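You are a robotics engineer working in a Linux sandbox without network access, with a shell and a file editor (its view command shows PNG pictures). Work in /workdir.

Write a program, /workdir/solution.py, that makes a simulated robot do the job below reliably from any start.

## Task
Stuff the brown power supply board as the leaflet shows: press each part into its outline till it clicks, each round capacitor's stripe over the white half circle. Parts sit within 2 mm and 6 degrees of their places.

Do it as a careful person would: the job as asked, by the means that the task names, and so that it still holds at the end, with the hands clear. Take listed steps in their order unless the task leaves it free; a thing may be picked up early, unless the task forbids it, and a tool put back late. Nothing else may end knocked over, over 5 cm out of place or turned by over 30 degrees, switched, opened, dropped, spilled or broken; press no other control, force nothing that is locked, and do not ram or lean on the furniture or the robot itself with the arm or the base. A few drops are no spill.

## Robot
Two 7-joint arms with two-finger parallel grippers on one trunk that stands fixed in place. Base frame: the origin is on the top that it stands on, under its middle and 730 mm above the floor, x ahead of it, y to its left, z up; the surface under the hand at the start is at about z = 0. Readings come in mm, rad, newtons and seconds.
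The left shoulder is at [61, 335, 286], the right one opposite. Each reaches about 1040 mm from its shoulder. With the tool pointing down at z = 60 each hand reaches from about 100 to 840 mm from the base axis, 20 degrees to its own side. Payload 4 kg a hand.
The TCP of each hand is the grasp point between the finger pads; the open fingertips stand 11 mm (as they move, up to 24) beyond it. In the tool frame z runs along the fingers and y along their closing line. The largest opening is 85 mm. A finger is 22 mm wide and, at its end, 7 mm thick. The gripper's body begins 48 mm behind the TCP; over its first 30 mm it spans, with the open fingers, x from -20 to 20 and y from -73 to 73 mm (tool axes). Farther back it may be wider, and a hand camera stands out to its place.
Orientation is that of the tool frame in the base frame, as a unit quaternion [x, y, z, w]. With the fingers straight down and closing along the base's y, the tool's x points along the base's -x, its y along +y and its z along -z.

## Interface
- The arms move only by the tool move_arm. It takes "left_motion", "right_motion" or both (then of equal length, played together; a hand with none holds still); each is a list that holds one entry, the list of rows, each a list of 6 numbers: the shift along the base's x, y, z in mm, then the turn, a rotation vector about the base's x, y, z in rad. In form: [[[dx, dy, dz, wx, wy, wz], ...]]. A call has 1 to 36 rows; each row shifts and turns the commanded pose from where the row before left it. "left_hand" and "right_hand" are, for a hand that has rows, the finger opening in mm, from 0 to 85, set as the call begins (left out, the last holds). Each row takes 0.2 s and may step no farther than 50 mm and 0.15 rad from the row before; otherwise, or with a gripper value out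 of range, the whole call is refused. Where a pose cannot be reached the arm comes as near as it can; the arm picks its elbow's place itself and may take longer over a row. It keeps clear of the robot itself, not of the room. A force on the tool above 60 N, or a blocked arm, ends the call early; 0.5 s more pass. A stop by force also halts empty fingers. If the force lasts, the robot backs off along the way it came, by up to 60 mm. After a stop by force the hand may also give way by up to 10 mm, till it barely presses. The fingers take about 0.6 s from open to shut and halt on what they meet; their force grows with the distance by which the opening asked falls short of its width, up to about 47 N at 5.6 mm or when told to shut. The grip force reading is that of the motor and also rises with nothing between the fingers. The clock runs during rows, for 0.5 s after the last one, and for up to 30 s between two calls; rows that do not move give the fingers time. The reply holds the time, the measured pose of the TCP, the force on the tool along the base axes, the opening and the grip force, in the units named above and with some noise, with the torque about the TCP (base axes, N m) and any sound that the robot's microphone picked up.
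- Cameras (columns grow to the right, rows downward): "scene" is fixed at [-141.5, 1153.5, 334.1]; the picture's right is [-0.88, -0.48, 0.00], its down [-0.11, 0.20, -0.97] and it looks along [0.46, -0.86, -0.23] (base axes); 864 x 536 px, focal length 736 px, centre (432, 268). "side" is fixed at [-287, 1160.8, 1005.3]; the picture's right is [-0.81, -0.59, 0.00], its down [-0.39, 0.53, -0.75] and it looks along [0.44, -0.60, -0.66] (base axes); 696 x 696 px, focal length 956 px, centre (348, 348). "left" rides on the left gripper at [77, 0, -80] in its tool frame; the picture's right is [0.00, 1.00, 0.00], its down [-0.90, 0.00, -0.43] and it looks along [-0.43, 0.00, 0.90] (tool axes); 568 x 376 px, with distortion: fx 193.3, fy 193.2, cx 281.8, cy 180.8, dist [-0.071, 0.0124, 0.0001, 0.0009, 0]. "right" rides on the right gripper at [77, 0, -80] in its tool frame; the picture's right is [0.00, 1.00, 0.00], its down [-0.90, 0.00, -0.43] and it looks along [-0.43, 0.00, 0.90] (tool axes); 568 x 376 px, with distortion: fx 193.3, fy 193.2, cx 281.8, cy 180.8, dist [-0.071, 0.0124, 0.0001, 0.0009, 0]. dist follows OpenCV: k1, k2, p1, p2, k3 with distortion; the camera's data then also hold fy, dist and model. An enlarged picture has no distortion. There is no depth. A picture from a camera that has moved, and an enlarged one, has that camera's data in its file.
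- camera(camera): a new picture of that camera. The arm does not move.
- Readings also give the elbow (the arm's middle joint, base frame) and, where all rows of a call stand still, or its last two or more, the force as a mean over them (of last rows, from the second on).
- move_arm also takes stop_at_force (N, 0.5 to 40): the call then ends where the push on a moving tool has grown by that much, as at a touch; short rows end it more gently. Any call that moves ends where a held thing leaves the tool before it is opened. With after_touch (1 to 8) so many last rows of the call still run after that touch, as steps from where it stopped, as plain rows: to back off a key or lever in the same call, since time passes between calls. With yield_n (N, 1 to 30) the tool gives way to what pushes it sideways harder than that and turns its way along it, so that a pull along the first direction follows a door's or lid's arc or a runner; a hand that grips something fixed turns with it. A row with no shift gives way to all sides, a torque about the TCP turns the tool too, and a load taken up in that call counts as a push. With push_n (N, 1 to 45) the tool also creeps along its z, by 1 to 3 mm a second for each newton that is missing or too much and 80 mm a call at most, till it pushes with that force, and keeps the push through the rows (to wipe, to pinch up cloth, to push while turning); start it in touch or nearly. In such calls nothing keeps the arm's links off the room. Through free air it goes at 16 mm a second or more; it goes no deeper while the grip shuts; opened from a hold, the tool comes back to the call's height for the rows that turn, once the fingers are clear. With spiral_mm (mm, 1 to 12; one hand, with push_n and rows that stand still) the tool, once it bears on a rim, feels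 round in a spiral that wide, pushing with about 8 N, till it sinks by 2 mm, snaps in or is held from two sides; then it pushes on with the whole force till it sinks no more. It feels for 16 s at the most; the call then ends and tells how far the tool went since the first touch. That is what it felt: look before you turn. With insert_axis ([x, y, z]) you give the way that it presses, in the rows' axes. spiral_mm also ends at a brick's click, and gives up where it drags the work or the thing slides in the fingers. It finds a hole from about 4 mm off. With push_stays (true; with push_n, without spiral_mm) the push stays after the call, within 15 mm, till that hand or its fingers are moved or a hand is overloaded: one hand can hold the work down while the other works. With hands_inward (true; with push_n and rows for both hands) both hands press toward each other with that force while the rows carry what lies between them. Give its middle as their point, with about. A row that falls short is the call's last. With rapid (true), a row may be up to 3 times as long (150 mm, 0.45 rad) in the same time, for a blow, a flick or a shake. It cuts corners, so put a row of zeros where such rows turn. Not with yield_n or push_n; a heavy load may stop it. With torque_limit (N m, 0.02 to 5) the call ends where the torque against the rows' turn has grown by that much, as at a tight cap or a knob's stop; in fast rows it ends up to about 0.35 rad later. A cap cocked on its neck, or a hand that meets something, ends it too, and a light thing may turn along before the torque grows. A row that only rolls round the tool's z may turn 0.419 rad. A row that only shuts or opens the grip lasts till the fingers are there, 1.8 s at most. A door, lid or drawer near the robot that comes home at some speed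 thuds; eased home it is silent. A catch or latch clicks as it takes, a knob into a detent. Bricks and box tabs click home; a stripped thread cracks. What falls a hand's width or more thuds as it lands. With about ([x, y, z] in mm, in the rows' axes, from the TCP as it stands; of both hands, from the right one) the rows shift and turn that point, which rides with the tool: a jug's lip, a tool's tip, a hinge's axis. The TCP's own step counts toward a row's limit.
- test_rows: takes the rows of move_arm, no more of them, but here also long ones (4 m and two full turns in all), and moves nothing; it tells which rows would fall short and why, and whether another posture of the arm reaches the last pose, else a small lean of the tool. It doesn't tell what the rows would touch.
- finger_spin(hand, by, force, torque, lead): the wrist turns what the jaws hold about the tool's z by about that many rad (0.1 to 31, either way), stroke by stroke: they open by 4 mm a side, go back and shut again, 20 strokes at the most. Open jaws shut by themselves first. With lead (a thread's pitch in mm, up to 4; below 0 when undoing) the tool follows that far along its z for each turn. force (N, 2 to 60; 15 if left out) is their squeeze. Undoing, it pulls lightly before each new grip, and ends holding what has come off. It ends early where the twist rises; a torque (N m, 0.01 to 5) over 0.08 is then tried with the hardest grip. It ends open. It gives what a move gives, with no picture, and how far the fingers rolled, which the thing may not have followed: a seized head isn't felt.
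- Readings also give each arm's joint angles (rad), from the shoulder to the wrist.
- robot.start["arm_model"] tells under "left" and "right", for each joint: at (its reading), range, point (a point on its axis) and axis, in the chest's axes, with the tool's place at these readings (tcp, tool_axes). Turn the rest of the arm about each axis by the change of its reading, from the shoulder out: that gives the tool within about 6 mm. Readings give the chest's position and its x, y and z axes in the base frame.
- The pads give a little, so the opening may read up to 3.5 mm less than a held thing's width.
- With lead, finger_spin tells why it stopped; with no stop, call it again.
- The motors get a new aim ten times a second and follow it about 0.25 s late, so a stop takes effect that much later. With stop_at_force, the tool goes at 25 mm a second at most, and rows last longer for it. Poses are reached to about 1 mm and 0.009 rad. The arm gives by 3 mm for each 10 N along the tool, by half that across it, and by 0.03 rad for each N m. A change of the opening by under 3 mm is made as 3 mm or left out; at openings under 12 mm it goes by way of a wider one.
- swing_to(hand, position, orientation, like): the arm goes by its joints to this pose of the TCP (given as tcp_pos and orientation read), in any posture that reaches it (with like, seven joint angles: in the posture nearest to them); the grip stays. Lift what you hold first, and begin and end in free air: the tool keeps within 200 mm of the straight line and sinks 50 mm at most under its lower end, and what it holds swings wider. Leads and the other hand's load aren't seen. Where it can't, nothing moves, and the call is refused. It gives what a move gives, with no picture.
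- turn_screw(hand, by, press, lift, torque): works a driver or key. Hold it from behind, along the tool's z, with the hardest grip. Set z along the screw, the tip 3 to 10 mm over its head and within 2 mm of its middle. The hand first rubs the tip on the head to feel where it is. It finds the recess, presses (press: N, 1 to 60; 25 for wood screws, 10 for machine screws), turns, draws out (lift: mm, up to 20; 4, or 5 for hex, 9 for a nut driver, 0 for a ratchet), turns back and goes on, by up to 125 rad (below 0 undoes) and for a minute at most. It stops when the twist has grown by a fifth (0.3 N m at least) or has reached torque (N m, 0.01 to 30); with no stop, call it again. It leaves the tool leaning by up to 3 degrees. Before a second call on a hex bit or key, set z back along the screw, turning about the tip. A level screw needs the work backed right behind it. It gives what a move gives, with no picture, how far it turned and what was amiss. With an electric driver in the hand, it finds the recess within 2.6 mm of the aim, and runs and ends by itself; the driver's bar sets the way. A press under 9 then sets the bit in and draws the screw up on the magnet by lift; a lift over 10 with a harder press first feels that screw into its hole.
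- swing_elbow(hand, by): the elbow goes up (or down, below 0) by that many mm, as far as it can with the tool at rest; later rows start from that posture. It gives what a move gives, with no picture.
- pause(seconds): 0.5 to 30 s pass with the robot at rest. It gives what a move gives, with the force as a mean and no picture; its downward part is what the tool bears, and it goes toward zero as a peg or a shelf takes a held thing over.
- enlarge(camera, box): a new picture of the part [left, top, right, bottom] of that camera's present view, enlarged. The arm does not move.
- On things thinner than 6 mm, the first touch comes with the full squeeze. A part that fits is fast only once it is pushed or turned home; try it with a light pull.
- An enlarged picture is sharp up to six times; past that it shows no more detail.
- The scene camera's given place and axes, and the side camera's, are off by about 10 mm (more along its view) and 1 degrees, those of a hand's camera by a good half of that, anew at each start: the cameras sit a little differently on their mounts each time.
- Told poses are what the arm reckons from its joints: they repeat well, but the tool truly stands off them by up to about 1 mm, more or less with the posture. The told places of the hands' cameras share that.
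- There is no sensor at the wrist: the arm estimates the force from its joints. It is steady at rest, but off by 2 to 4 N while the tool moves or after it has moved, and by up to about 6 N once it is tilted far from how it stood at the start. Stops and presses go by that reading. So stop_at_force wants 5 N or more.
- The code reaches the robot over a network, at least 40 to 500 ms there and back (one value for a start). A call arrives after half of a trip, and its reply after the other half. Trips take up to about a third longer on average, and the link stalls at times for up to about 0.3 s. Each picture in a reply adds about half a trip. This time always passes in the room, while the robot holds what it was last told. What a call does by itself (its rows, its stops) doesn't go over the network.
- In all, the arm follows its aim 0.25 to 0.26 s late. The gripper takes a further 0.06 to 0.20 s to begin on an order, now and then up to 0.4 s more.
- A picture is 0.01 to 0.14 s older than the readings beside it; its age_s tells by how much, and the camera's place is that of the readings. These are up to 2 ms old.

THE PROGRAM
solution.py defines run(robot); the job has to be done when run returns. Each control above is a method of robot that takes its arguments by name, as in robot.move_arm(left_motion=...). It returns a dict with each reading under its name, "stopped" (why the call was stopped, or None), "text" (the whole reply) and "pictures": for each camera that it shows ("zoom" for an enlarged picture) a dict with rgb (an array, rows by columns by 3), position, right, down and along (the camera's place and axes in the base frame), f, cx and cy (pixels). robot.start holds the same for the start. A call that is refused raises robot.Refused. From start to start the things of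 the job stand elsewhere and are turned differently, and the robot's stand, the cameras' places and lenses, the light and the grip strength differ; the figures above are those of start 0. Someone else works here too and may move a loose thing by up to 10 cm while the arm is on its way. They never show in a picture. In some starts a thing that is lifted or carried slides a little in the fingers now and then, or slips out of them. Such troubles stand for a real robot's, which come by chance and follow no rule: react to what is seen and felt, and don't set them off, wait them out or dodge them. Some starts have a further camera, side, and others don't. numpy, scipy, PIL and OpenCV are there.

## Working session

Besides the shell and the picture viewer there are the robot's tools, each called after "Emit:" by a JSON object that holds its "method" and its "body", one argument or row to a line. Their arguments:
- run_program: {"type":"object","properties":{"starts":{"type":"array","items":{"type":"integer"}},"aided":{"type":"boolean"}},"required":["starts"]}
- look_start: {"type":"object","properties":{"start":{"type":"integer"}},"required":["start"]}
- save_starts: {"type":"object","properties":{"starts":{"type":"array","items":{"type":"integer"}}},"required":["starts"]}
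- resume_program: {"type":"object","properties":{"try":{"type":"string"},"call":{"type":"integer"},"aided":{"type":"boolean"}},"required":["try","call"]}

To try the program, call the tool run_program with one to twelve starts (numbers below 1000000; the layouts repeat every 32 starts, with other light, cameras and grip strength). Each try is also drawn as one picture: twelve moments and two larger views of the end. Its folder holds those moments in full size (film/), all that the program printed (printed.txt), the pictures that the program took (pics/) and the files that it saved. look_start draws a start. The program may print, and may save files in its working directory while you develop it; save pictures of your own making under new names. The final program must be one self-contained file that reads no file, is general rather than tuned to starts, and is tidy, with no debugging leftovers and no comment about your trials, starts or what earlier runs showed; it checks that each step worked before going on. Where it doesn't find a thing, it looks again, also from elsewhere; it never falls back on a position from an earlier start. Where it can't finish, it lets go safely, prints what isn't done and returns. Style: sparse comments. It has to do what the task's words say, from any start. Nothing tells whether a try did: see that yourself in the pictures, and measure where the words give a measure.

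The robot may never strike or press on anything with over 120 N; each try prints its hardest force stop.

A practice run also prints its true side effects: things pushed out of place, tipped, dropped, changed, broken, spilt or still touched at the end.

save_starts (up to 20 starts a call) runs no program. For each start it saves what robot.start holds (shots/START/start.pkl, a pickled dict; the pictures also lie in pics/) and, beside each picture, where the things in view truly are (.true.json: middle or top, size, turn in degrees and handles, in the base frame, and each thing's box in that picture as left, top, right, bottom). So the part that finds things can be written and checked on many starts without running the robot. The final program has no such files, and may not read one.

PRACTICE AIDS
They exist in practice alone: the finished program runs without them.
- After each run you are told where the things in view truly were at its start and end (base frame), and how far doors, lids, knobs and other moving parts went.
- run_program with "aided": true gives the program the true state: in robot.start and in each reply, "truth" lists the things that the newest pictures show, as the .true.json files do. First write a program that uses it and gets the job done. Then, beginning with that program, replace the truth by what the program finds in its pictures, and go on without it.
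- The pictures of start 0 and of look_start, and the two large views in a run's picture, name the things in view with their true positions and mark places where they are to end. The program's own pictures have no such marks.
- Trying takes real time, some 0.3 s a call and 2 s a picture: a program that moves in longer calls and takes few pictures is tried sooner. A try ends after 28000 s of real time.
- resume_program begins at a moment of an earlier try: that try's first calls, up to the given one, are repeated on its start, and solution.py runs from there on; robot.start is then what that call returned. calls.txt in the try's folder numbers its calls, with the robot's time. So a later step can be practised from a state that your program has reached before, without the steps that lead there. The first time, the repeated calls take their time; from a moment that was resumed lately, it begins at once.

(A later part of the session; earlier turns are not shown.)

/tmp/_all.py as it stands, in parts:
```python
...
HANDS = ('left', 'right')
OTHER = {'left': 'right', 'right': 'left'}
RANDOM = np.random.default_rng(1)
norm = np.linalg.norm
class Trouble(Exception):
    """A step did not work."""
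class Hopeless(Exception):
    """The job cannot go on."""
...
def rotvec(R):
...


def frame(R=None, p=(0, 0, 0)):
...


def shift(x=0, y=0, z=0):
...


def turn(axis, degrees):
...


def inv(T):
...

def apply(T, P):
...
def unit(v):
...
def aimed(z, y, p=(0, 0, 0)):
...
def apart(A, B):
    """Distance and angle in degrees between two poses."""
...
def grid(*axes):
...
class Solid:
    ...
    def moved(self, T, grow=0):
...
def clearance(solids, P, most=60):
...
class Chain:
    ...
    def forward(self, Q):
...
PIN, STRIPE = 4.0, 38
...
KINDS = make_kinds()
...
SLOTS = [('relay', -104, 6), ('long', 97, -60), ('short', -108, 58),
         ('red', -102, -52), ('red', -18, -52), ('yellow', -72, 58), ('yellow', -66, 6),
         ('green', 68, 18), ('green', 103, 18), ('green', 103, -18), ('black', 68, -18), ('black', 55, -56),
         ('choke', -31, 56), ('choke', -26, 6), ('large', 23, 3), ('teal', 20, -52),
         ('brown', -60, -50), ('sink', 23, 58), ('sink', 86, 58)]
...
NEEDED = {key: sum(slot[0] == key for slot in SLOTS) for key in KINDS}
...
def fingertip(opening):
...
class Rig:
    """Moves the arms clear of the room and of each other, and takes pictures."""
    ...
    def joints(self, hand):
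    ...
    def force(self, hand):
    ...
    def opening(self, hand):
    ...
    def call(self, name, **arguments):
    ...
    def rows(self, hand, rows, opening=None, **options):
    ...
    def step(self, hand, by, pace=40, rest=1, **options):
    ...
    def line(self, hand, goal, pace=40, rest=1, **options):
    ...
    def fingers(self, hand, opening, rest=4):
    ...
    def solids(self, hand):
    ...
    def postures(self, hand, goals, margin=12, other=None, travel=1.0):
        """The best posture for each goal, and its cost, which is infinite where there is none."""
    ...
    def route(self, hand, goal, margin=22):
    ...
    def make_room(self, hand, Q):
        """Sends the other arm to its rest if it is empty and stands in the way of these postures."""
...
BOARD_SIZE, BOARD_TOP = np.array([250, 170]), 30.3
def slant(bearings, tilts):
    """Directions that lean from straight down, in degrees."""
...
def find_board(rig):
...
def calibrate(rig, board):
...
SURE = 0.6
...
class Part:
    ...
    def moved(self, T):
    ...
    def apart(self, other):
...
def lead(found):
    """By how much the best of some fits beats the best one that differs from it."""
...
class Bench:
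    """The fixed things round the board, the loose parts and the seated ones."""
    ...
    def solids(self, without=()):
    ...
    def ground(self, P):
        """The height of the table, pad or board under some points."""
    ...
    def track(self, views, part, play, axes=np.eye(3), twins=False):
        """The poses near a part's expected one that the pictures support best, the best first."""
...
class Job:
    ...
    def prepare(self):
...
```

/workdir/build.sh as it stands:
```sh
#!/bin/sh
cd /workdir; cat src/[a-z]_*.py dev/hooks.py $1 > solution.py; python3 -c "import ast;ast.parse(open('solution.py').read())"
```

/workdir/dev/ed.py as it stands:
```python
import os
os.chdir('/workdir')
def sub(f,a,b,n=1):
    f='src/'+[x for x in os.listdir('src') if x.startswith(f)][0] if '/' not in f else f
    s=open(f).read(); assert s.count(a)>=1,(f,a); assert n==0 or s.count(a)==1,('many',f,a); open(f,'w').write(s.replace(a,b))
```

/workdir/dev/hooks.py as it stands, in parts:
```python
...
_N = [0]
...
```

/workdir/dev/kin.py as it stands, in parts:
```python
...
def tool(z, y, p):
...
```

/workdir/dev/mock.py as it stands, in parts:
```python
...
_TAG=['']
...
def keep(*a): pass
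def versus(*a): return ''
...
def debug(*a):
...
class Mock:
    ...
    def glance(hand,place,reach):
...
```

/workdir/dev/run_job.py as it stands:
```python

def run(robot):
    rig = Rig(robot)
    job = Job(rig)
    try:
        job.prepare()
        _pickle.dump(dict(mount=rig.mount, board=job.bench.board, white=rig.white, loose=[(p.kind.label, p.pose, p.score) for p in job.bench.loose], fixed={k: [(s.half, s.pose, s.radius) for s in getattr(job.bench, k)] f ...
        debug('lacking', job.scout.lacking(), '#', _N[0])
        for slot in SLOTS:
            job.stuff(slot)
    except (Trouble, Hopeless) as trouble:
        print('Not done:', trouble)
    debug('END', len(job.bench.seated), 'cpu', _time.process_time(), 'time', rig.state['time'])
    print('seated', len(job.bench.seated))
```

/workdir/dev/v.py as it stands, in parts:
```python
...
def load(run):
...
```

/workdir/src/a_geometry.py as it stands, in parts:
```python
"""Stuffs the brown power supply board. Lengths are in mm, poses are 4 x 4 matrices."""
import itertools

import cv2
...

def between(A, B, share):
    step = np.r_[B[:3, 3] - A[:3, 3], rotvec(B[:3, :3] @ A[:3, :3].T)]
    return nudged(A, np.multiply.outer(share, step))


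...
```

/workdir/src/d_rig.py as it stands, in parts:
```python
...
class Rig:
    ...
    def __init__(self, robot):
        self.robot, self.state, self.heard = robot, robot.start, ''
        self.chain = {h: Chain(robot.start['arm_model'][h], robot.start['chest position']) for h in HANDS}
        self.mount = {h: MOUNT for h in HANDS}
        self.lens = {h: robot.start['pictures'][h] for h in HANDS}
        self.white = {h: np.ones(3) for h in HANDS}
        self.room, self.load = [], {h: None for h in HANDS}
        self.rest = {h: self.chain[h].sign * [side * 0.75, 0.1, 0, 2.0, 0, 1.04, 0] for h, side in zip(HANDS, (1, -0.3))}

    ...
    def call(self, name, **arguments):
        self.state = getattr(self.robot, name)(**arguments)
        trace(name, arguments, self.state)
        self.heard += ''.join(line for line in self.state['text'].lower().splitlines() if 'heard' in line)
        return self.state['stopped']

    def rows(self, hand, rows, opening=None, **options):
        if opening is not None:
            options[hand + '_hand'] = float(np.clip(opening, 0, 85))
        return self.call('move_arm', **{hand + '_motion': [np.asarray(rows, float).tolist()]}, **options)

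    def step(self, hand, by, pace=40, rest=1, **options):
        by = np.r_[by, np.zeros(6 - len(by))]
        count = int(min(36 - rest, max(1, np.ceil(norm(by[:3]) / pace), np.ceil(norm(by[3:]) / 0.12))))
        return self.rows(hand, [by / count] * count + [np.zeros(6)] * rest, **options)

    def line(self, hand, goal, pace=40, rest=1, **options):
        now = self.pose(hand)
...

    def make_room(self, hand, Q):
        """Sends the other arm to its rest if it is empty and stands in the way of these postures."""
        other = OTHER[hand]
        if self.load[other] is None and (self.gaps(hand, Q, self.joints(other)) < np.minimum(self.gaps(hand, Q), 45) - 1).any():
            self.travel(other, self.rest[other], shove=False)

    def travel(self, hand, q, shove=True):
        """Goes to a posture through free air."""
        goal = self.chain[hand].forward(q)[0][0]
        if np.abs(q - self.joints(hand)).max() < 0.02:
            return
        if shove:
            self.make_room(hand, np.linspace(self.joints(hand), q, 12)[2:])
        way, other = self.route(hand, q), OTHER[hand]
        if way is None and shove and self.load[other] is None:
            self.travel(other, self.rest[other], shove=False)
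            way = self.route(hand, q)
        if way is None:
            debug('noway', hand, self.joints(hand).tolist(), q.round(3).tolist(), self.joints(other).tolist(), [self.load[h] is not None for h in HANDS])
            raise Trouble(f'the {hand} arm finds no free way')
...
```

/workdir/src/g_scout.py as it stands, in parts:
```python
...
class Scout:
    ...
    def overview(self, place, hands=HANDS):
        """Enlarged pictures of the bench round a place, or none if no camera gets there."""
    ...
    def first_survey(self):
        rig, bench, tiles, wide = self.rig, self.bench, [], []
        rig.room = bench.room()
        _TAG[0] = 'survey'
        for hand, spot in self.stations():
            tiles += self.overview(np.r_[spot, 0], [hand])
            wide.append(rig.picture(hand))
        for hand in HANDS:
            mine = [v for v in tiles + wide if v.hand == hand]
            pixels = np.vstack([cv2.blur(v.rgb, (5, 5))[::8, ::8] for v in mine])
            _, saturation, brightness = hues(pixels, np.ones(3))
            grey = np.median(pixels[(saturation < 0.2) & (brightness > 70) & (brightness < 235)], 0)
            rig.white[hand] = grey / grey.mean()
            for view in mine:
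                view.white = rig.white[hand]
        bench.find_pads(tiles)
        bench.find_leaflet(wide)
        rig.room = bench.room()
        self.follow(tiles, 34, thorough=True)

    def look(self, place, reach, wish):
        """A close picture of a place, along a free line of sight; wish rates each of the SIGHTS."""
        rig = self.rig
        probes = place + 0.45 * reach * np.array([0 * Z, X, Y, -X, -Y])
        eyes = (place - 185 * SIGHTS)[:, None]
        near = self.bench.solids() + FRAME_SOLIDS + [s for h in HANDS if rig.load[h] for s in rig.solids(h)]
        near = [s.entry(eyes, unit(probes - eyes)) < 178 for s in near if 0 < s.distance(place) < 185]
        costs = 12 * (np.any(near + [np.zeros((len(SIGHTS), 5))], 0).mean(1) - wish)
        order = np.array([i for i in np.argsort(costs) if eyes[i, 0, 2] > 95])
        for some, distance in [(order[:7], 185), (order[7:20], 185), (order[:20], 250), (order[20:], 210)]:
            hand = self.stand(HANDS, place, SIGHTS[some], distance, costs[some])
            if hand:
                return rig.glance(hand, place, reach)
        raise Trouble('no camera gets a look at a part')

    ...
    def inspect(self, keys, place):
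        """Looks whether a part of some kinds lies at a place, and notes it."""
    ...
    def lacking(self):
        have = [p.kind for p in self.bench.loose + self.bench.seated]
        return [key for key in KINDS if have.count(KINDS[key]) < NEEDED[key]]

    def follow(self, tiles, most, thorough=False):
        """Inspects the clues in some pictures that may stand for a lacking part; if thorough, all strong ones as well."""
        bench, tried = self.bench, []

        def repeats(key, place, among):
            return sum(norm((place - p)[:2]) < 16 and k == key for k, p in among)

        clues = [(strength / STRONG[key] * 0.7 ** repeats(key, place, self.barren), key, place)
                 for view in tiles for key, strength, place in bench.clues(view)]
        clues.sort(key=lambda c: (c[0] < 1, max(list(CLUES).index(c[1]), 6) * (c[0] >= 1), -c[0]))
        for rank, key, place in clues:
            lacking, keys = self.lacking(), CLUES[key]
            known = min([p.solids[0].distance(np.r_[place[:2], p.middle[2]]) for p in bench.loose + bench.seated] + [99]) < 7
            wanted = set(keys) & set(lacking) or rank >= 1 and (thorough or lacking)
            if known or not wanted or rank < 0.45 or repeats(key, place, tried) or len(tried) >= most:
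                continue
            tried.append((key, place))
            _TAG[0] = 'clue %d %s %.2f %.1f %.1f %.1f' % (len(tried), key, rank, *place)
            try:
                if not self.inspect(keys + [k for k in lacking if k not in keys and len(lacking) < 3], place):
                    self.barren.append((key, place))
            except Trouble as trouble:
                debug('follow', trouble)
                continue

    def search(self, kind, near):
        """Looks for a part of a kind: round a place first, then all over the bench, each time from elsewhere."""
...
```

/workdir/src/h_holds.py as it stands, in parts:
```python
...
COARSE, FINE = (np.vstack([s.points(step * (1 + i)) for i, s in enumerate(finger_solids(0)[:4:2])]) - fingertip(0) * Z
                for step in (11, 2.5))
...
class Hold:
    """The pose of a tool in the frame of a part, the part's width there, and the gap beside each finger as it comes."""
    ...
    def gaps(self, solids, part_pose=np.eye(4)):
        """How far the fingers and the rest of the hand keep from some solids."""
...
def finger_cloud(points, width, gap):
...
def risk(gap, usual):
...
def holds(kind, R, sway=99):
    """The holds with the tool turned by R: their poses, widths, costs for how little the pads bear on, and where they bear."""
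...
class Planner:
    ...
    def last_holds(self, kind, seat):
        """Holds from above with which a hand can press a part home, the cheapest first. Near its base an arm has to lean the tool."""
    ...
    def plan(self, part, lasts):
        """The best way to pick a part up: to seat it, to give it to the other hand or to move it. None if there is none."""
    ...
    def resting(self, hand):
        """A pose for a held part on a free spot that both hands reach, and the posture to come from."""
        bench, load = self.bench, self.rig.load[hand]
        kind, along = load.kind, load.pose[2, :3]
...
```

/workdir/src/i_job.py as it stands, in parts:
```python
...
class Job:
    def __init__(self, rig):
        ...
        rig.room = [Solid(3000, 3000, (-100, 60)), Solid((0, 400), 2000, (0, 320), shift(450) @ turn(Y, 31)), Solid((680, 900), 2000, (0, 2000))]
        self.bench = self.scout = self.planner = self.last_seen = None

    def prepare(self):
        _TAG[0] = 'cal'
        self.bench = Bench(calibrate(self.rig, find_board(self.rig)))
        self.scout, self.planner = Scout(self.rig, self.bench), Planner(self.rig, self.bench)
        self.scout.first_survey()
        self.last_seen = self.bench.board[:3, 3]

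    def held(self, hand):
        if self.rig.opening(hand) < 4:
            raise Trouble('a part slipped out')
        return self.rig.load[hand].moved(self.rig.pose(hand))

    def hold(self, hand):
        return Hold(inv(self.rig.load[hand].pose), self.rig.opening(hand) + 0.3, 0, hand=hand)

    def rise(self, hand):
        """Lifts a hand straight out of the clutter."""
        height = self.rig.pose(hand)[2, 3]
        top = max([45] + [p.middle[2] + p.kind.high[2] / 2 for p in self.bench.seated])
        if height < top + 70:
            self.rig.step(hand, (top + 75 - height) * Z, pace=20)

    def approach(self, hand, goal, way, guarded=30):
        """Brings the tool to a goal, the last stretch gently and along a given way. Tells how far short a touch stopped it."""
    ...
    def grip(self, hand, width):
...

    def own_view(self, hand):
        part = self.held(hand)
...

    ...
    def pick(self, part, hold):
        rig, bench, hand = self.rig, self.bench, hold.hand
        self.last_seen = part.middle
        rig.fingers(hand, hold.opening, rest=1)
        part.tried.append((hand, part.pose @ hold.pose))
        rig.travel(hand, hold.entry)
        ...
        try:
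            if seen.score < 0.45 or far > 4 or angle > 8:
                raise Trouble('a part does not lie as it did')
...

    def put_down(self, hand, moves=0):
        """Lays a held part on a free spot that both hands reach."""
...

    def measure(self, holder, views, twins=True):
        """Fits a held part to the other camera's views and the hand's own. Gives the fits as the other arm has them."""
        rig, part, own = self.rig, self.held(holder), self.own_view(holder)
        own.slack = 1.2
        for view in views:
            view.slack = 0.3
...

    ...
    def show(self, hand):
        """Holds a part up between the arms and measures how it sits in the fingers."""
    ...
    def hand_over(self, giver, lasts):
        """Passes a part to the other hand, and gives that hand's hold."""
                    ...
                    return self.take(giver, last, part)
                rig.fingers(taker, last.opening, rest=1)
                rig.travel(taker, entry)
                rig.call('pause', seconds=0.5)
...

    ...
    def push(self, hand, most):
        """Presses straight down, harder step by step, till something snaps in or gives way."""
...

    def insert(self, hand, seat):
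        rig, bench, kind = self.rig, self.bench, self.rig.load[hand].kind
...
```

```bash
cd /workdir && cp -r src tmp/src_022b && python3 - <<'E'
exec(open('/workdir/dev/ed.py').read())
# rig
sub('d_rig',"""        self.room, self.load = [], {h: None for h in HANDS}
""","""        self.room, self.load, self.focus = [], {h: None for h in HANDS}, np.array([350, 200, 0])
""")
sub('d_rig',"""if 'heard' in line)
        return self.state['stopped']
""","""if 'heard' in line)
        for hand in HANDS:
            if self.load[hand]:
                self.focus = self.pose(hand)[:3, 3]
            if self.opening(hand) < 4:
                self.load[hand] = None
        return self.state['stopped']

    def holding(self, hand):
        \"\"\"The part in a hand, in the tool's frame.\"\"\"
        if self.load[hand] is None:
            raise Trouble('a part slipped out')
        return self.load[hand]
""")
sub('d_rig',"""    def make_room(self, hand, Q):
        \"\"\"Sends the other arm to its rest if it is empty and stands in the way of these postures.\"\"\"
        other = OTHER[hand]
        if self.load[other] is None and (self.gaps(hand, Q, self.joints(other)) < np.minimum(self.gaps(hand, Q), 45) - 1).any():
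            self.travel(other, self.rest[other], shove=False)

    def travel(self, hand, q, shove=True):
        \"\"\"Goes to a posture through free air.\"\"\"
        goal = self.chain[hand].forward(q)[0][0]
        if np.abs(q - self.joints(hand)).max() < 0.02:
            return
        if shove:
            self.make_room(hand, np.linspace(self.joints(hand), q, 12)[2:])
        way, other = self.route(hand, q), OTHER[hand]
        if way is None and shove and self.load[other] is None:
            self.travel(other, self.rest[other], shove=False)
            way = self.route(hand, q)
        if way is None:
""","""    def park(self, hand):
        \"\"\"Sends an arm to its rest, and first the other one if that is in its way.\"\"\"
        for h in [hand] if self.route(hand, self.rest[hand]) else [OTHER[hand], hand]:
            self.travel(h, self.rest[h], shove=False)

    def travel(self, hand, q, shove=True):
        \"\"\"Goes to a posture through free air. The other arm makes room if it is empty.\"\"\"
        goal, other = self.chain[hand].forward(q)[0][0], OTHER[hand]
        if np.abs(q - self.joints(hand)).max() < 0.02:
            return
        shove, Q = shove and self.load[other] is None, np.linspace(self.joints(hand), q, 12)[2:]
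        blocked = shove and (self.gaps(hand, Q, self.joints(other)) < np.minimum(self.gaps(hand, Q), 45) - 1).any()
        way = None if blocked else self.route(hand, q)
        if way is None and shove:
            self.park(other)
            way = self.route(hand, q)
        if way is None:
""")
# scout
sub('g_scout',"""        return [key for key in KINDS if have.count(KINDS[key]) < NEEDED[key]]
""","""        return [key for key in KINDS for _ in range(NEEDED[key] - have.count(KINDS[key]))]
""")
sub('g_scout',"keys + [k for k in lacking if k not in keys and len(lacking) < 3]","keys + sorted(set(lacking) - set(keys)) * (len(lacking) < 3)")
s=open('src/g_scout.py').read()
s=s[:s.index('    def search(self')]+'''    def search(self, found, rounds=6):
        """Looks for lacking parts till a test holds: where one was last handled, then all over the bench, each time from elsewhere."""
        near = self.rig.focus[:2]
        stations = sorted([spot for _, spot in self.stations()], key=lambda spot: norm(spot - near))
        for spots in [[near], stations[:3], stations[3:], stations, stations, stations][:rounds]:
            if found():
                break
            _TAG[0] = 'search'
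            tiles = [v for spot in spots for v in self.overview(np.r_[spot + RANDOM.uniform(-50, 50, 2), 0])]
            self.follow(tiles, 3 + len(spots), found)
        return found()
'''
open('src/g_scout.py','w').write(s)
sub('g_scout',"""    def follow(self, tiles, most, thorough=False):
        \"\"\"Inspects the clues in some pictures that may stand for a lacking part; if thorough, all strong ones as well.\"\"\"
""","""    def follow(self, tiles, most, found=lambda: False):
        \"\"\"Inspects the strong clues in some pictures and those that may stand for a lacking part, till a test holds.\"\"\"
""")
sub('g_scout',"""            wanted = set(keys) & set(lacking) or rank >= 1 and (thorough or lacking)
            if known or not wanted or rank < 0.45 or repeats(key, place, tried) or len(tried) >= most:
""","""            wanted = rank >= (0.45 if set(keys) & set(lacking) else 1)
            if known or not wanted or repeats(key, place, tried) or len(tried) >= most or found():
""")
sub('g_scout',"self.follow(tiles, 34, thorough=True)","self.follow(tiles, 34)")
sub('h_holds',"bench, load = self.bench, self.rig.load[hand]","bench, load = self.bench, self.rig.holding(hand)")
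s=open('src/h_holds.py').read()
s+='''
    def dragging(self, part):
        """How shut fingers can drag a part toward free space: the hand, its pose on the part, the posture to come from, and the way."""
        around, P = self.bench.solids([part]), apply(part.pose, part.kind.faces[::3, :3])
        ways = slant(range(0, 360, 20), 90)
        room = sum(clearance(around, P[P[:, 2] >= part.middle[2]] + far * ways[:, None], 5).min(1) for far in (8, 20, 35))
        way = ways[np.argmax(room + 2 * ways @ unit([380, 100, 0] - part.middle) + RANDOM.uniform(0, 2, len(ways)))]
        top = np.r_[part.middle[:2], P[:, 2].max()]
        turns = aimed(np.r_[[-Z], slant(range(0, 360, 60), 20)], X, top)[:, None] @ turn(Z, range(0, 360, 30))
        goals = turns.reshape(-1, 4, 4) @ shift(z=-fingertip(0))
        gap = clearance(around, apply(goals, finger_cloud(COARSE, 0, 0)), 8).min(1)
        options = []
        for hand in HANDS:
            entries, effort = self.entries(hand, goals, -Z)
            cost = 0.1 * effort + risk(gap, 2) + 10 * (1 + goals[:, 2, 2])
            options.append((cost.min(), hand, goals[cost.argmin()], entries[cost.argmin()], way))
        cost, *best = min(options, key=lambda o: o[0])
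        if np.isinf(cost):
            raise Trouble(f'a {part.kind.name} is out of reach')
        return best
'''
open('src/h_holds.py','w').write(s)

# job
sub('i_job',"self.bench = self.scout = self.planner = self.last_seen = None","self.bench, self.scout, self.planner, self.lacking = None, None, None, 0")
sub('i_job',"""        self.last_seen = self.bench.board[:3, 3]

    def held(self, hand):
        if self.rig.opening(hand) < 4:
            raise Trouble('a part slipped out')
        return self.rig.load[hand].moved(self.rig.pose(hand))

    def hold(self, hand):
        return Hold(inv(self.rig.load[hand].pose), self.rig.opening(hand) + 0.3, 0, hand=hand)
""","""        self.lacking = len(self.scout.lacking())

    def held(self, hand):
        return self.rig.holding(hand).moved(self.rig.pose(hand))

    def hold(self, hand, gap=4.0):
        return Hold(inv(self.rig.holding(hand).pose), self.rig.opening(hand) + 0.3, 0, gap, hand=hand)
""")
sub('i_job',"""        rig = self.rig
        stopped = rig.line(hand, shift(*-guarded * way) @ goal, pace=25, rest=2)
        if stopped or max(apart(rig.pose(hand), shift(*-guarded * way) @ goal)) > 3:
""","""        rig, near = self.rig, shift(*-guarded * way) @ goal
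        stopped = rig.line(hand, near, pace=25, rest=2, stop_at_force=14)
        if stopped or max(apart(rig.pose(hand), near)) > 3:
""")
s=open('src/i_job.py').read()
a=s.index("    def own_view(self"); b=s.index("    def put_down(self")
s=s[:a]+'''    def own_view(self, hand, part):
        view = self.rig.glance(hand, part.middle, part.kind.reach + (4 if self.rig.load[hand] else 8))
        view.slack = 0.05
        return view

    def in_hand(self, hand):
        """A held part as the hand's own camera shows it."""
        _TAG[0] = 'load'
        part = self.held(hand)
        view = self.own_view(hand, part)
        axes = aimed(part.middle - view.pose[:3, 3], view.tool[:3, 1])[:3, :3]
        seen = self.bench.track([view], part, (1.5, 0.4, 0.3, 1, 2.5, 1), axes)[0]
        debug('load', hand, 'score %.2f' % seen.score, np.round(seen.apart(part), 1), (seen.middle - part.middle) @ axes, versus(part))
        keep(seen, [view], part)
        return seen

    def pick(self, part, hold):
        rig, bench, hand = self.rig, self.bench, hold.hand
        rig.focus = part.middle
        rig.fingers(hand, hold.opening, rest=1)
        part.tried.append((hand, part.pose @ hold.pose))
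        rig.travel(hand, hold.entry)
        rig.call('pause', seconds=0.5)
        _TAG[0] = 'hover'
        view = self.own_view(hand, part)
        seen = bench.track([view], part, (1.3, 1.3, 0.5, 1.5, 1.5, 2.5))[0]
        far, angle = seen.apart(part)
        debug('hover', 'score %.2f' % seen.score, seen.middle - part.middle, round(angle, 1), versus(seen))
        keep(seen, [view], part)
        bench.loose.remove(part)
        goal, begin = seen.pose @ hold.pose, rig.pose(hand)
        try:
            if seen.score < 0.45 or far > 4 or angle > (20 if part.kind.round and far < 2 else 8):
                raise Trouble('a part does not lie as it did')
            if self.approach(hand, goal, goal[:3, 2]) > 2:
                raise Trouble('the fingers met something')
            if not self.grip(hand, hold.width):
                rig.fingers(hand, hold.opening)
                raise Trouble('a grip missed')
        except Trouble:
            rig.line(hand, begin, pace=15)
            self.rise(hand)
            if self.revisit(part) and len(part.tried) > 1:
                self.scout.follow(self.scout.overview(part.middle * [1, 1, 0]), 4)
            raise
        rig.load[hand] = seen.moved(inv(rig.pose(hand)))
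        rig.step(hand, 25 * hold.out, pace=6, rest=0)
        self.rise(hand)

    def revisit(self, part):
        """Looks anew where a part was, and notes it if it is there."""
        _TAG[0] = 'revisit'
        again = self.scout.inspect([key for key in KINDS if KINDS[key] is part.kind], part.middle)
        if again:
            again.moves, again.tried = part.moves, part.tried
        return again

    def drag(self, part):
        """Shifts a part that cannot be gripped where it lies."""
        rig = self.rig
        self.bench.loose.remove(part)
        rig.focus, part.tried = part.middle, []
        try:
            hand, goal, entry, way = self.planner.dragging(part)
            debug('drag', part.kind.label, part.middle, hand, way)
            rig.fingers(hand, 0, rest=1)
            rig.travel(hand, entry)
            self.approach(hand, shift(z=-5) @ goal, -Z)
            rig.step(hand, 35 * way, pace=5, stop_at_force=15)
            part.middle = part.middle + (rig.pose(hand) - goal)[:3, 3] * [1, 1, 0]
            self.rise(hand)
        finally:
            self.revisit(part)

'''+s[b:]
open('src/i_job.py','w').write(s)
sub('i_job',"""        rig = self.rig
        pose, entry = self.planner.resting(hand)
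        rig.travel(hand, entry)
        part = Part(rig.load[hand].kind, pose)
        part.moves, self.last_seen = moves, part.middle
        self.approach(hand, shift(z=-4) @ pose @ inv(rig.load[hand].pose), -Z)
""","""        rig, load = self.rig, self.rig.holding(hand)
        pose, entry = self.planner.resting(hand)
        rig.travel(hand, entry)
        part = Part(load.kind, pose)
        part.moves = moves
        self.approach(hand, shift(z=-4) @ pose @ inv(load.pose), -Z)
""")
sub('i_job',"""        rig, part, own = self.rig, self.held(holder), self.own_view(holder)
        own.slack = 1.2
""","""        rig, part = self.rig, self.held(holder)
        own = self.own_view(holder, part)
        own.slack = 1.2
""")
sub('i_job',"""        self.last_seen = part.middle
        rig.fingers(taker, last.opening, rest=1)
        if self.approach""","""        rig.fingers(taker, last.opening, rest=1)
        if self.approach""")
s=open('src/i_job.py').read()
a=s.index("    def insert(self"); 
s=s[:a]+'''    def feel(self, hand, seat, offset):
        """Sets a held part on its place and feels for the holes. Tells whether the pins went in."""
        rig = self.rig
        if self.approach(hand, shift(*offset, PIN + 1.5) @ seat @ self.hold(hand).pose, -Z, guarded=22) > 2:
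            return False
        rig.heard = ''
        stopped = rig.rows(hand, np.zeros((2, 6)), push_n=4, spiral_mm=3, insert_axis=[0, 0, -1]) or ''
        *aside, height = (self.held(hand).pose - seat)[:3, 3]
        debug('spiral', apply(inv(seat), self.held(hand).pose[:3, 3]), rig.force(hand), [l[-30:] for l in rig.state['text'].splitlines() if 'first touch' in l], (stopped or '')[22:-46], rig.heard)
        return 'snap' in rig.heard or norm(aside) < 3.5 and height < (PIN + 0.5 if 'sank' in stopped else PIN / 2)

    def insert(self, hand, seat):
        rig, bench, kind = self.rig, self.bench, self.held(hand).kind
        for count, offset in enumerate([(0, 0), (0, 0), (0, 0), (2.5, 0), (-2.5, 0), (0, 2.5), (0, -2.5)]):
            if count in (1, 2):
                self.show(hand)
            hold = self.hold(hand, gap=0.5)
            (entry,), (cost,) = self.planner.entries(hand, seat @ hold.pose, -Z, (70, 100, 140))
            if np.isinf(cost) or min(hold.gaps([p.solids[0] for p in bench.seated], seat)) < -0.5:
                raise Trouble('a part cannot be seated as it is held')
            rig.travel(hand, entry)
            far, angle = self.in_hand(hand).apart(self.held(hand))
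            if (far < 1 and angle < 4 or count >= 2) and self.feel(hand, seat, offset):
                break
            self.rise(hand)
        else:
            raise Trouble('the pins do not find their holes')
        if kind.round and 'snap' not in rig.heard:
            twist = twist_between(self.in_hand(hand).pose, seat)
            debug('twist', round(twist, 1))
            if abs(twist) > 1.2:
                rig.line(hand, seat @ turn(Z, np.clip(twist, -8, 8)) @ inv(seat) @ rig.pose(hand), rest=2)
        home, lean = self.push(hand, 30), rig.pose(hand)[:3, :3]
        rig.load[hand] = None
        rig.fingers(hand, rig.opening(hand) + 5)
        self.rise(hand)
        self.confirm(hand, Part(kind, seat), home, lean)

    def confirm(self, hand, part, home, lean):
        """Notes a part as seated if it has clicked, or does under a harder press, and its stripe is where it belongs."""
        _TAG[0] = 'seated'
        bench, view = self.bench, self.own_view(hand, part)
        found = bench.track([view], part, (1.5, 1.5, 0.8, 2, 2, 2), twins=part.kind.round)
        seen = found[0]
        debug('seated', home, 'score %.2f lead %.2f' % (seen.score, lead(found)), seen.middle - part.middle, round(seen.apart(part)[1], 1), 'twist %.1f' % twist_between(seen.pose, part.pose), versus(seen))
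        keep(seen, [view], part)
        turned = part.kind.round and seen.score > SURE and lead(found) > 0.1 and abs(twist_between(seen.pose, part.pose)) > 5.3
        if turned or not home and (seen.score < 0.3 or seen.apart(part)[0] > 6 or not self.press(hand, seen, lean)):
            self.revisit(part)
            raise Trouble('a part did not click home as it should')
        bench.seated.append(part)
        self.rig.room = bench.room()

    def press(self, hand, part, lean):
        """Presses a part home with the tips of the shut fingers."""
        rig = self.rig
        rig.fingers(hand, 0)
        tips = grid([-11, 0, 11], [0], [fingertip(0)]) @ lean.T
        top = apply(part.pose, np.r_[part.kind.pins.mean(0), part.kind.high[2]])
        goal = frame(lean, top - tips[tips[:, 2] < tips[:, 2].min() + 1].mean(0) - 5 * Z)
        home = self.approach(hand, goal, -Z) < 9 and self.push(hand, 50)
        self.rise(hand)
        return home

    def choose(self, kind, lasts):
        """The part to move next, one of this kind or one that is in the way, and the hold for it, if there is one."""
        bench, scout, planner = self.bench, self.scout, self.planner
        scout.search(lambda: len(scout.lacking()) <= self.lacking, rounds=3)
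        if not scout.search(lambda: any(p.kind is kind for p in bench.loose)):
            raise Hopeless(f'a {kind.name} was not found')
        self.lacking = len(scout.lacking())
        strays = [p for p in bench.loose if bench.ground(p.middle) > BOARD_TOP - 2]
        wanted, options = strays[:1] or [p for p in bench.loose if p.kind is kind], []
        for part in wanted:
            hold = len(part.tried) < 4 and planner.plan(part, lasts if part.kind is kind else [])
            options += [(part, hold)] if hold else []
            if hold and hold.cost < 3:
                break
        if options:
            return min(options, key=lambda o: o[1].cost)
        for part in bench.loose:
            hold = part not in wanted and norm(part.middle - wanted[0].middle) < 70 and planner.plan(part, [])
            if hold:
                return part, hold
        return wanted[0], None

    def stuff(self, slot):
        rig, kind, seat = self.rig, KINDS[slot[0]], self.bench.seat(slot)
        lasts = self.planner.last_holds(kind, seat)
        for _ in range(20):
            try:
                self.recover()
                part, hold = self.choose(kind, lasts)
                if hold is None:
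                    self.drag(part)
                    continue
                debug('==', slot, round(rig.state['time']), part.kind.label, part.middle, hold.hand, hold.aim, 'cost %.1f w %.1f gap %.1f' % (hold.cost, hold.width, hold.gap), hold.pose[:3, 1], 'down', (part.pose @ hold.pose)[:3, 2])
                self.pick(part, hold)
                if hold.aim == 'move':
                    self.put_down(hold.hand, part.moves + 1)
                    continue
                if hold.aim == 'give':
                    hold = self.hand_over(hold.hand, lasts)
                else:
                    self.show(hold.hand)
                return self.insert(hold.hand, hold.seat)
            except (Trouble, rig.robot.Refused) as trouble:
                debug('TROUBLE', round(rig.state['time']), trouble)
                reason = trouble
        raise Hopeless(f'a {kind.name} could not be seated')

    def recover(self):
        """Leaves both hands empty and in free air."""
        for hand in HANDS:
            self.rise(hand)
        for hand in HANDS:
            if self.rig.load[hand]:
                self.put_down(hand)

    def finish(self):
        """Lets go of what is held and takes the hands away."""
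        rig = self.rig
        for _ in range(3):
            with suppress(Trouble, rig.robot.Refused):
                self.recover()
                for hand in HANDS:
                    rig.park(hand)
                return
        for hand in HANDS:
            if rig.load[hand]:
                rig.step(hand, -rig.pose(hand)[2, 3] * Z, stop_at_force=7)
                rig.fingers(hand, rig.opening(hand) + 12)
                self.rise(hand)
'''
s=s.replace("                reason = trouble\n","")
s=s.replace("""        top = max([45] + [p.middle[2] + p.kind.high[2] / 2 for p in self.bench.seated])
""","""        top = max([45] + [p.middle[2] + p.kind.high[2] / 2 for p in (self.bench.seated if self.bench else [])])
""")
open('src/i_job.py','w').write(s)
sub('a_geo',"import itertools\n","from contextlib import suppress\n")
sub('a_geo',"def between(A","""def twist_between(A, B):
    \"\"\"The turn about the upright in degrees that leads from one pose to another.\"\"\"
    return np.degrees(rotvec(B[:3, :3] @ A[:3, :3].T)[2])


def between(A""")
E
grep -n "itertools\|last_seen\|has_slid\|make_room\|thorough" src/*.py dev/mock.py; cat dev/mock.py
```

```text
dev/mock.py:33:    rig,b,pl=planning(s); m=Mock(s); rig=Rig(m); job=Job(rig); rig.room=b.room(); job.bench=b; job.scout=Scout(rig,b); job.planner=Planner(rig,b); job.last_seen=b.board[:3,3]
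exec(open('/workdir/dev/v.py').read())
_TAG=['']
def trace(*a): pass
def keep(*a): pass
def versus(*a): return ''
VERB=os.environ.get('V')
def debug(*a):
    if VERB or a[0] in ('==','TROUBLE','stand','recover'): print(*a,flush=True)
class Mock:
    class Refused(Exception): pass
    def __init__(self,s):
        self.start=pickle.load(open(f'/workdir/shots/{s}/start.pkl','rb')); self.st=dict(self.start); self.st.setdefault('stopped',None); self.width=20; self.t=0
        self.chain={h:Chain(self.start['arm_model'][h],self.start['chest position']) for h in HANDS}; self.worst=99
    def put(self,h,q):
        T=self.chain[h].forward(q)[0][0]; self.st=dict(self.st)
        self.st.update({h+'_joint angles':list(q),h+'_tcp_pos':list(T[:3,3]),h+'_orientation':list(Rot.from_matrix(T[:3,:3]).as_quat())})
    def out(self,dt,stopped=None,text=''):
        self.t+=dt; self.st=dict(self.st,time=self.t,stopped=stopped,text=text); return self.st
    def swing_to(self,hand,position,orientation,like): self.put(hand,np.array(like)); return self.out(3)
    def pause(self,seconds): return self.out(seconds)
    def move_arm(self,**k):
        h='left' if 'left_motion' in k else 'right'; q=np.array(self.st[h+'_joint angles']); T=self.chain[h].forward(q)[0][0]; rows=k[h+'_motion'][0]
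        assert 1<=len(rows)<=36
        for r in rows:
            assert norm(r[:3])<=50 and norm(r[3:])<=.15,r
            T=nudged(T,r); q,ok=self.chain[h].solve(T,q,margin=0.0); q=q[0]
            if not ok[0]: print('   falls short',h,T[:3,3],q)
        self.put(h,q)
        if h+'_hand' in k: self.st[h+'_grip_width']=k[h+'_hand'] or self.width
        if 'spiral_mm' in k: return self.out(5,'it sank','heard: snap')
        return self.out(.2*len(rows)+.5)
def run_mock(s):
    rig,b,pl=planning(s); m=Mock(s); rig=Rig(m); job=Job(rig); rig.room=b.room(); job.bench=b; job.scout=Scout(rig,b); job.planner=Planner(rig,b); job.last_seen=b.board[:3,3]
    def glance(hand,place,reach):
        v=View(None,1,(0,0),rig.pose(hand)@rig.mount[hand]); v.tool=rig.pose(hand); return v
    rig.glance=glance
    Part.offset=0*Z; b.track=lambda views,part,*a,**k:[Part(part.kind,part.pose,1.0)]
    g=job.grip
    def grip(hand,width): m.width=width-.3; return g(hand,width)
    job.grip=grip
    def revisit(part): b.loose.append(part)
    job.revisit=revisit
    def search(kind,near): raise Hopeless('missing')
    job.scout.search=search
    for slot in SLOTS:
        try: job.stuff(slot)
        except Hopeless as e: print('HOPELESS',e); b.seated.append(Part(KINDS[slot[0]],b.seat(slot)))
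    print('done',s,'time',round(m.t),'cpu',round(time.process_time()))
if __name__=='__main__':
    for s in map(int,sys.argv[1:]): run_mock(s)
```

```bash
cd /workdir && python3 - <<'E'
exec(open('/workdir/dev/ed.py').read())
sub('i_job',"""        far, angle = seen.apart(part)
        debug('hover',""","""        # A capacitor that has only rolled is gripped as was planned.
        lying = seen.pose @ turn(Z, part.kind.round * twist_between(inv(part.pose) @ seen.pose, np.eye(4)))
        far, angle = seen.apart(part)[0], apart(lying, part.pose)[1]
        debug('hover',""")
sub('i_job',"goal, begin = seen.pose @ hold.pose, rig.pose(hand)","goal, begin = lying @ hold.pose, rig.pose(hand)")
sub('i_job',"angle > (20 if part.kind.round and far < 2 else 8):","angle > 8:")
sub('i_job',"""        self.bench = Bench(calibrate(self.rig, find_board(self.rig)))
""","""        for _ in range(3):
            with suppress(Trouble, self.rig.robot.Refused):
                self.bench = Bench(calibrate(self.rig, find_board(self.rig)))
                break
        else:
            raise Hopeless('the board and its holes were not made out')
""")
open('src/j_run.py','w').write('''

def run(robot):
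    job, todo = Job(Rig(robot)), list(SLOTS)
    try:
        job.prepare()
        dump(job)
        while todo:
            job.stuff(todo[0])
            todo.pop(0)
    except (Trouble, Hopeless, robot.Refused) as trouble:
        print(f'Stopped: {trouble}.')
    finally:
        job.finish()
    debug('END', len(SLOTS) - len(todo), 'cpu', _time.process_time(), 'time', job.rig.state['time'])
    print('Not seated: ' + ', '.join(KINDS[slot[0]].name for slot in todo) if todo else 'All parts are seated.')
''')
s=open('dev/hooks.py').read()
s+='''

def dump(job):
    rig = job.rig
    _pickle.dump(dict(mount=rig.mount, board=job.bench.board, white=rig.white, loose=[(p.kind.label, p.pose, p.score) for p in job.bench.loose], fixed={k: [(s.half, s.pose, s.radius) for s in getattr(job.bench, k)] for k in ('pads', 'leaflet')}, n=_N[0]), open('cal.pkl', 'wb'))
    debug('lacking', job.scout.lacking(), '#', _N[0], 't', rig.state['time'])
'''
open('dev/hooks.py','w').write(s)
sub('dev/mock.py',"; job.last_seen=b.board[:3,3]","")
sub('dev/mock.py',"""    def search(kind,near): raise Hopeless('missing')
""","""    def search(found,rounds=6): return found()
""")
sub('dev/mock.py',"def revisit(part): b.loose.append(part)","def revisit(part): b.loose.append(part); return part")
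sub('dev/mock.py',"    print('done'","    job.finish(); print('done'")
open('dev/run_tests.py','w').write('''

def run(robot):
    job = Job(Rig(robot))
    rig = job.rig
    job.prepare()
    dump(job)
    bench = job.bench
    for key in ('teal', 'green', 'sink'):
        part = next(p for p in bench.loose if p.kind is KINDS[key])
        before = part.middle
        try:
            job.drag(part)
        except Trouble as t:
            debug('TROUBLE', t)
        debug('dragged', key, before, part.middle)
    plain = job.insert
    def wrong(hand, seat):
        job.insert = plain
        for a in (180, 170, -170):
            if np.isfinite(job.planner.entries(hand, seat @ turn(Z, a) @ job.hold(hand).pose, -Z, (70, 100, 140))[1][0]):
                break
        confirm = job.confirm
        def once(hand, part, home, lean):
            job.confirm = confirm
            return confirm(hand, Part(part.kind, seat), home, lean)
        job.confirm = once
        return plain(hand, seat @ turn(Z, 180))
    job.insert = wrong
    job.stuff(SLOTS[10])
    job.stuff(SLOTS[7])
    job.stuff(SLOTS[8])
    job.stuff(SLOTS[14])
    def drop(hand, seat):
        job.insert = plain
        T = bench.board @ shift(*drops.pop(), 45) @ turn(Z, 0) @ job.hold(hand).pose
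        (entry,), (cost,) = job.planner.entries(hand, T, -Z, (20, 50, 90))
        rig.travel(hand, entry)
        rig.fingers(hand, 60)
        rig.load[hand] = None
        raise Trouble('dropped on purpose')
    drops = [(50, 10), (80, -5), (60, -20)]
    for slot in (SLOTS[9], SLOTS[11], SLOTS[15]):
        job.insert = drop
        try:
            job.stuff(slot)
        except Hopeless as h:
            debug('HOPELESS', h)
    job.finish()
''')
E
export OMP_NUM_THREADS=1 OPENBLAS_NUM_THREADS=1; time python3 dev/mock.py 0 7 | grep -v "^==" | cut -c1-200; ./build.sh dev/run_tests.py
```

```text
done 0 time 1220 cpu 27
done 7 time 1317 cpu 71
real	1m11.083s
user	1m10.765s
sys	0m0.256s
```

Emit:
{"method": "run_program", "body": {
  "starts": [4],
  "aided": true
}}

```text
start 4: the program crashed; ended at 5016 s after 2692 calls; force stops 0; side effects: psu small is still touched; picture: runs/023_start4/film.png
truly, at the start (base frame, mm): short white header middle [284.0, 40.0, 5.0], turned 125.0 degrees; long cream header middle [150.0, 242.0, 5.0], turned -135.0 degrees; blue relay middle [372.0, 579.0, 8.0], turned 7.0 degrees; yellow block capacitor middle [267.0, -22.0, 6.0], turned -41.0 degrees; yellow block capacitor middle [387.0, 172.0, 7.0], turned -91.0 degrees; red dipped capacitor middle [285.0, 628.0, 6.0], turned 107.0 degrees; red dipped capacitor middle [415.0, 642.0, 6.0], turned -171.0 degrees; black round capacitor middle [121.0, -120.0, 6.0], turned -141.0 degrees; black round capacitor middle [335.0, 111.0, 6.0], turned -35.0 degrees; green round capacitor middle [457.0, 554.0, 8.0], turned -134.0 degrees; green round capacitor middle [98.0, 205.0, 8.0], turned -82.0 degrees; green round capacitor middle [401.0, -213.0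, 8.0], turned -89.0 degrees; copper line choke middle [315.0, 403.0, 14.0], turned 0.0 degrees; copper line choke middle [420.0, 239.0, 9.0], turned -6.0 degrees; small teal transformer middle [115.0, -44.0, 10.0], turned -83.0 degrees; large yellow transformer middle [595.0, -117.0, 17.0], turned -160.0 degrees
truly, at the end (base frame, mm): short white header middle [284.0, 40.0, 5.0], turned 125.0 degrees; long cream header middle [150.0, 242.0, 5.0], turned -135.0 degrees; blue relay middle [372.0, 579.0, 8.0], turned 7.0 degrees; yellow block capacitor middle [267.0, -22.0, 6.0], turned -41.0 degrees; yellow block capacitor middle [387.0, 172.0, 7.0], turned -91.0 degrees; red dipped capacitor middle [285.0, 628.0, 6.0], turned 107.0 degrees; red dipped capacitor middle [415.0, 642.0, 6.0], turned -171.0 degrees; black round capacitor middle [253.0, 192.0, 38.0], turned 90.0 degrees; black round capacitor middle [253.0, 189.0, 94.0], turned -90.0 degrees; green round capacitor middle [458.0, 553.0, 8.0], turned -44.0 degrees; green round capacitor middle [98.0, 205.0, 8.0], turned -82.0 degrees; green round capacitor middle [401.0, -213.0, 8.0], turned -89.0 degrees; copper line choke middle [315.0, 403.0, 14.0], turned 0.0 degrees; copper line choke middle [420.0, 239.0, 9.0], turned -6.0 degrees; small teal transformer middle [115.0, -43.0, 10.0], turned -83.0 degrees; large yellow transformer middle [595.0, -117.0, 17.0], turned -160.0 degrees
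Traceback (most recent call last):
  File "solution.py", line 2166, in run
    job.stuff(SLOTS[10])
    ~~~~~~~~~^^^^^^^^^^^
  File "solution.py", line 2043, in stuff
    raise Hopeless(f'a {kind.name} could not be seated')
<run_path>.Hopeless: a black round capacitor could not be seated
```

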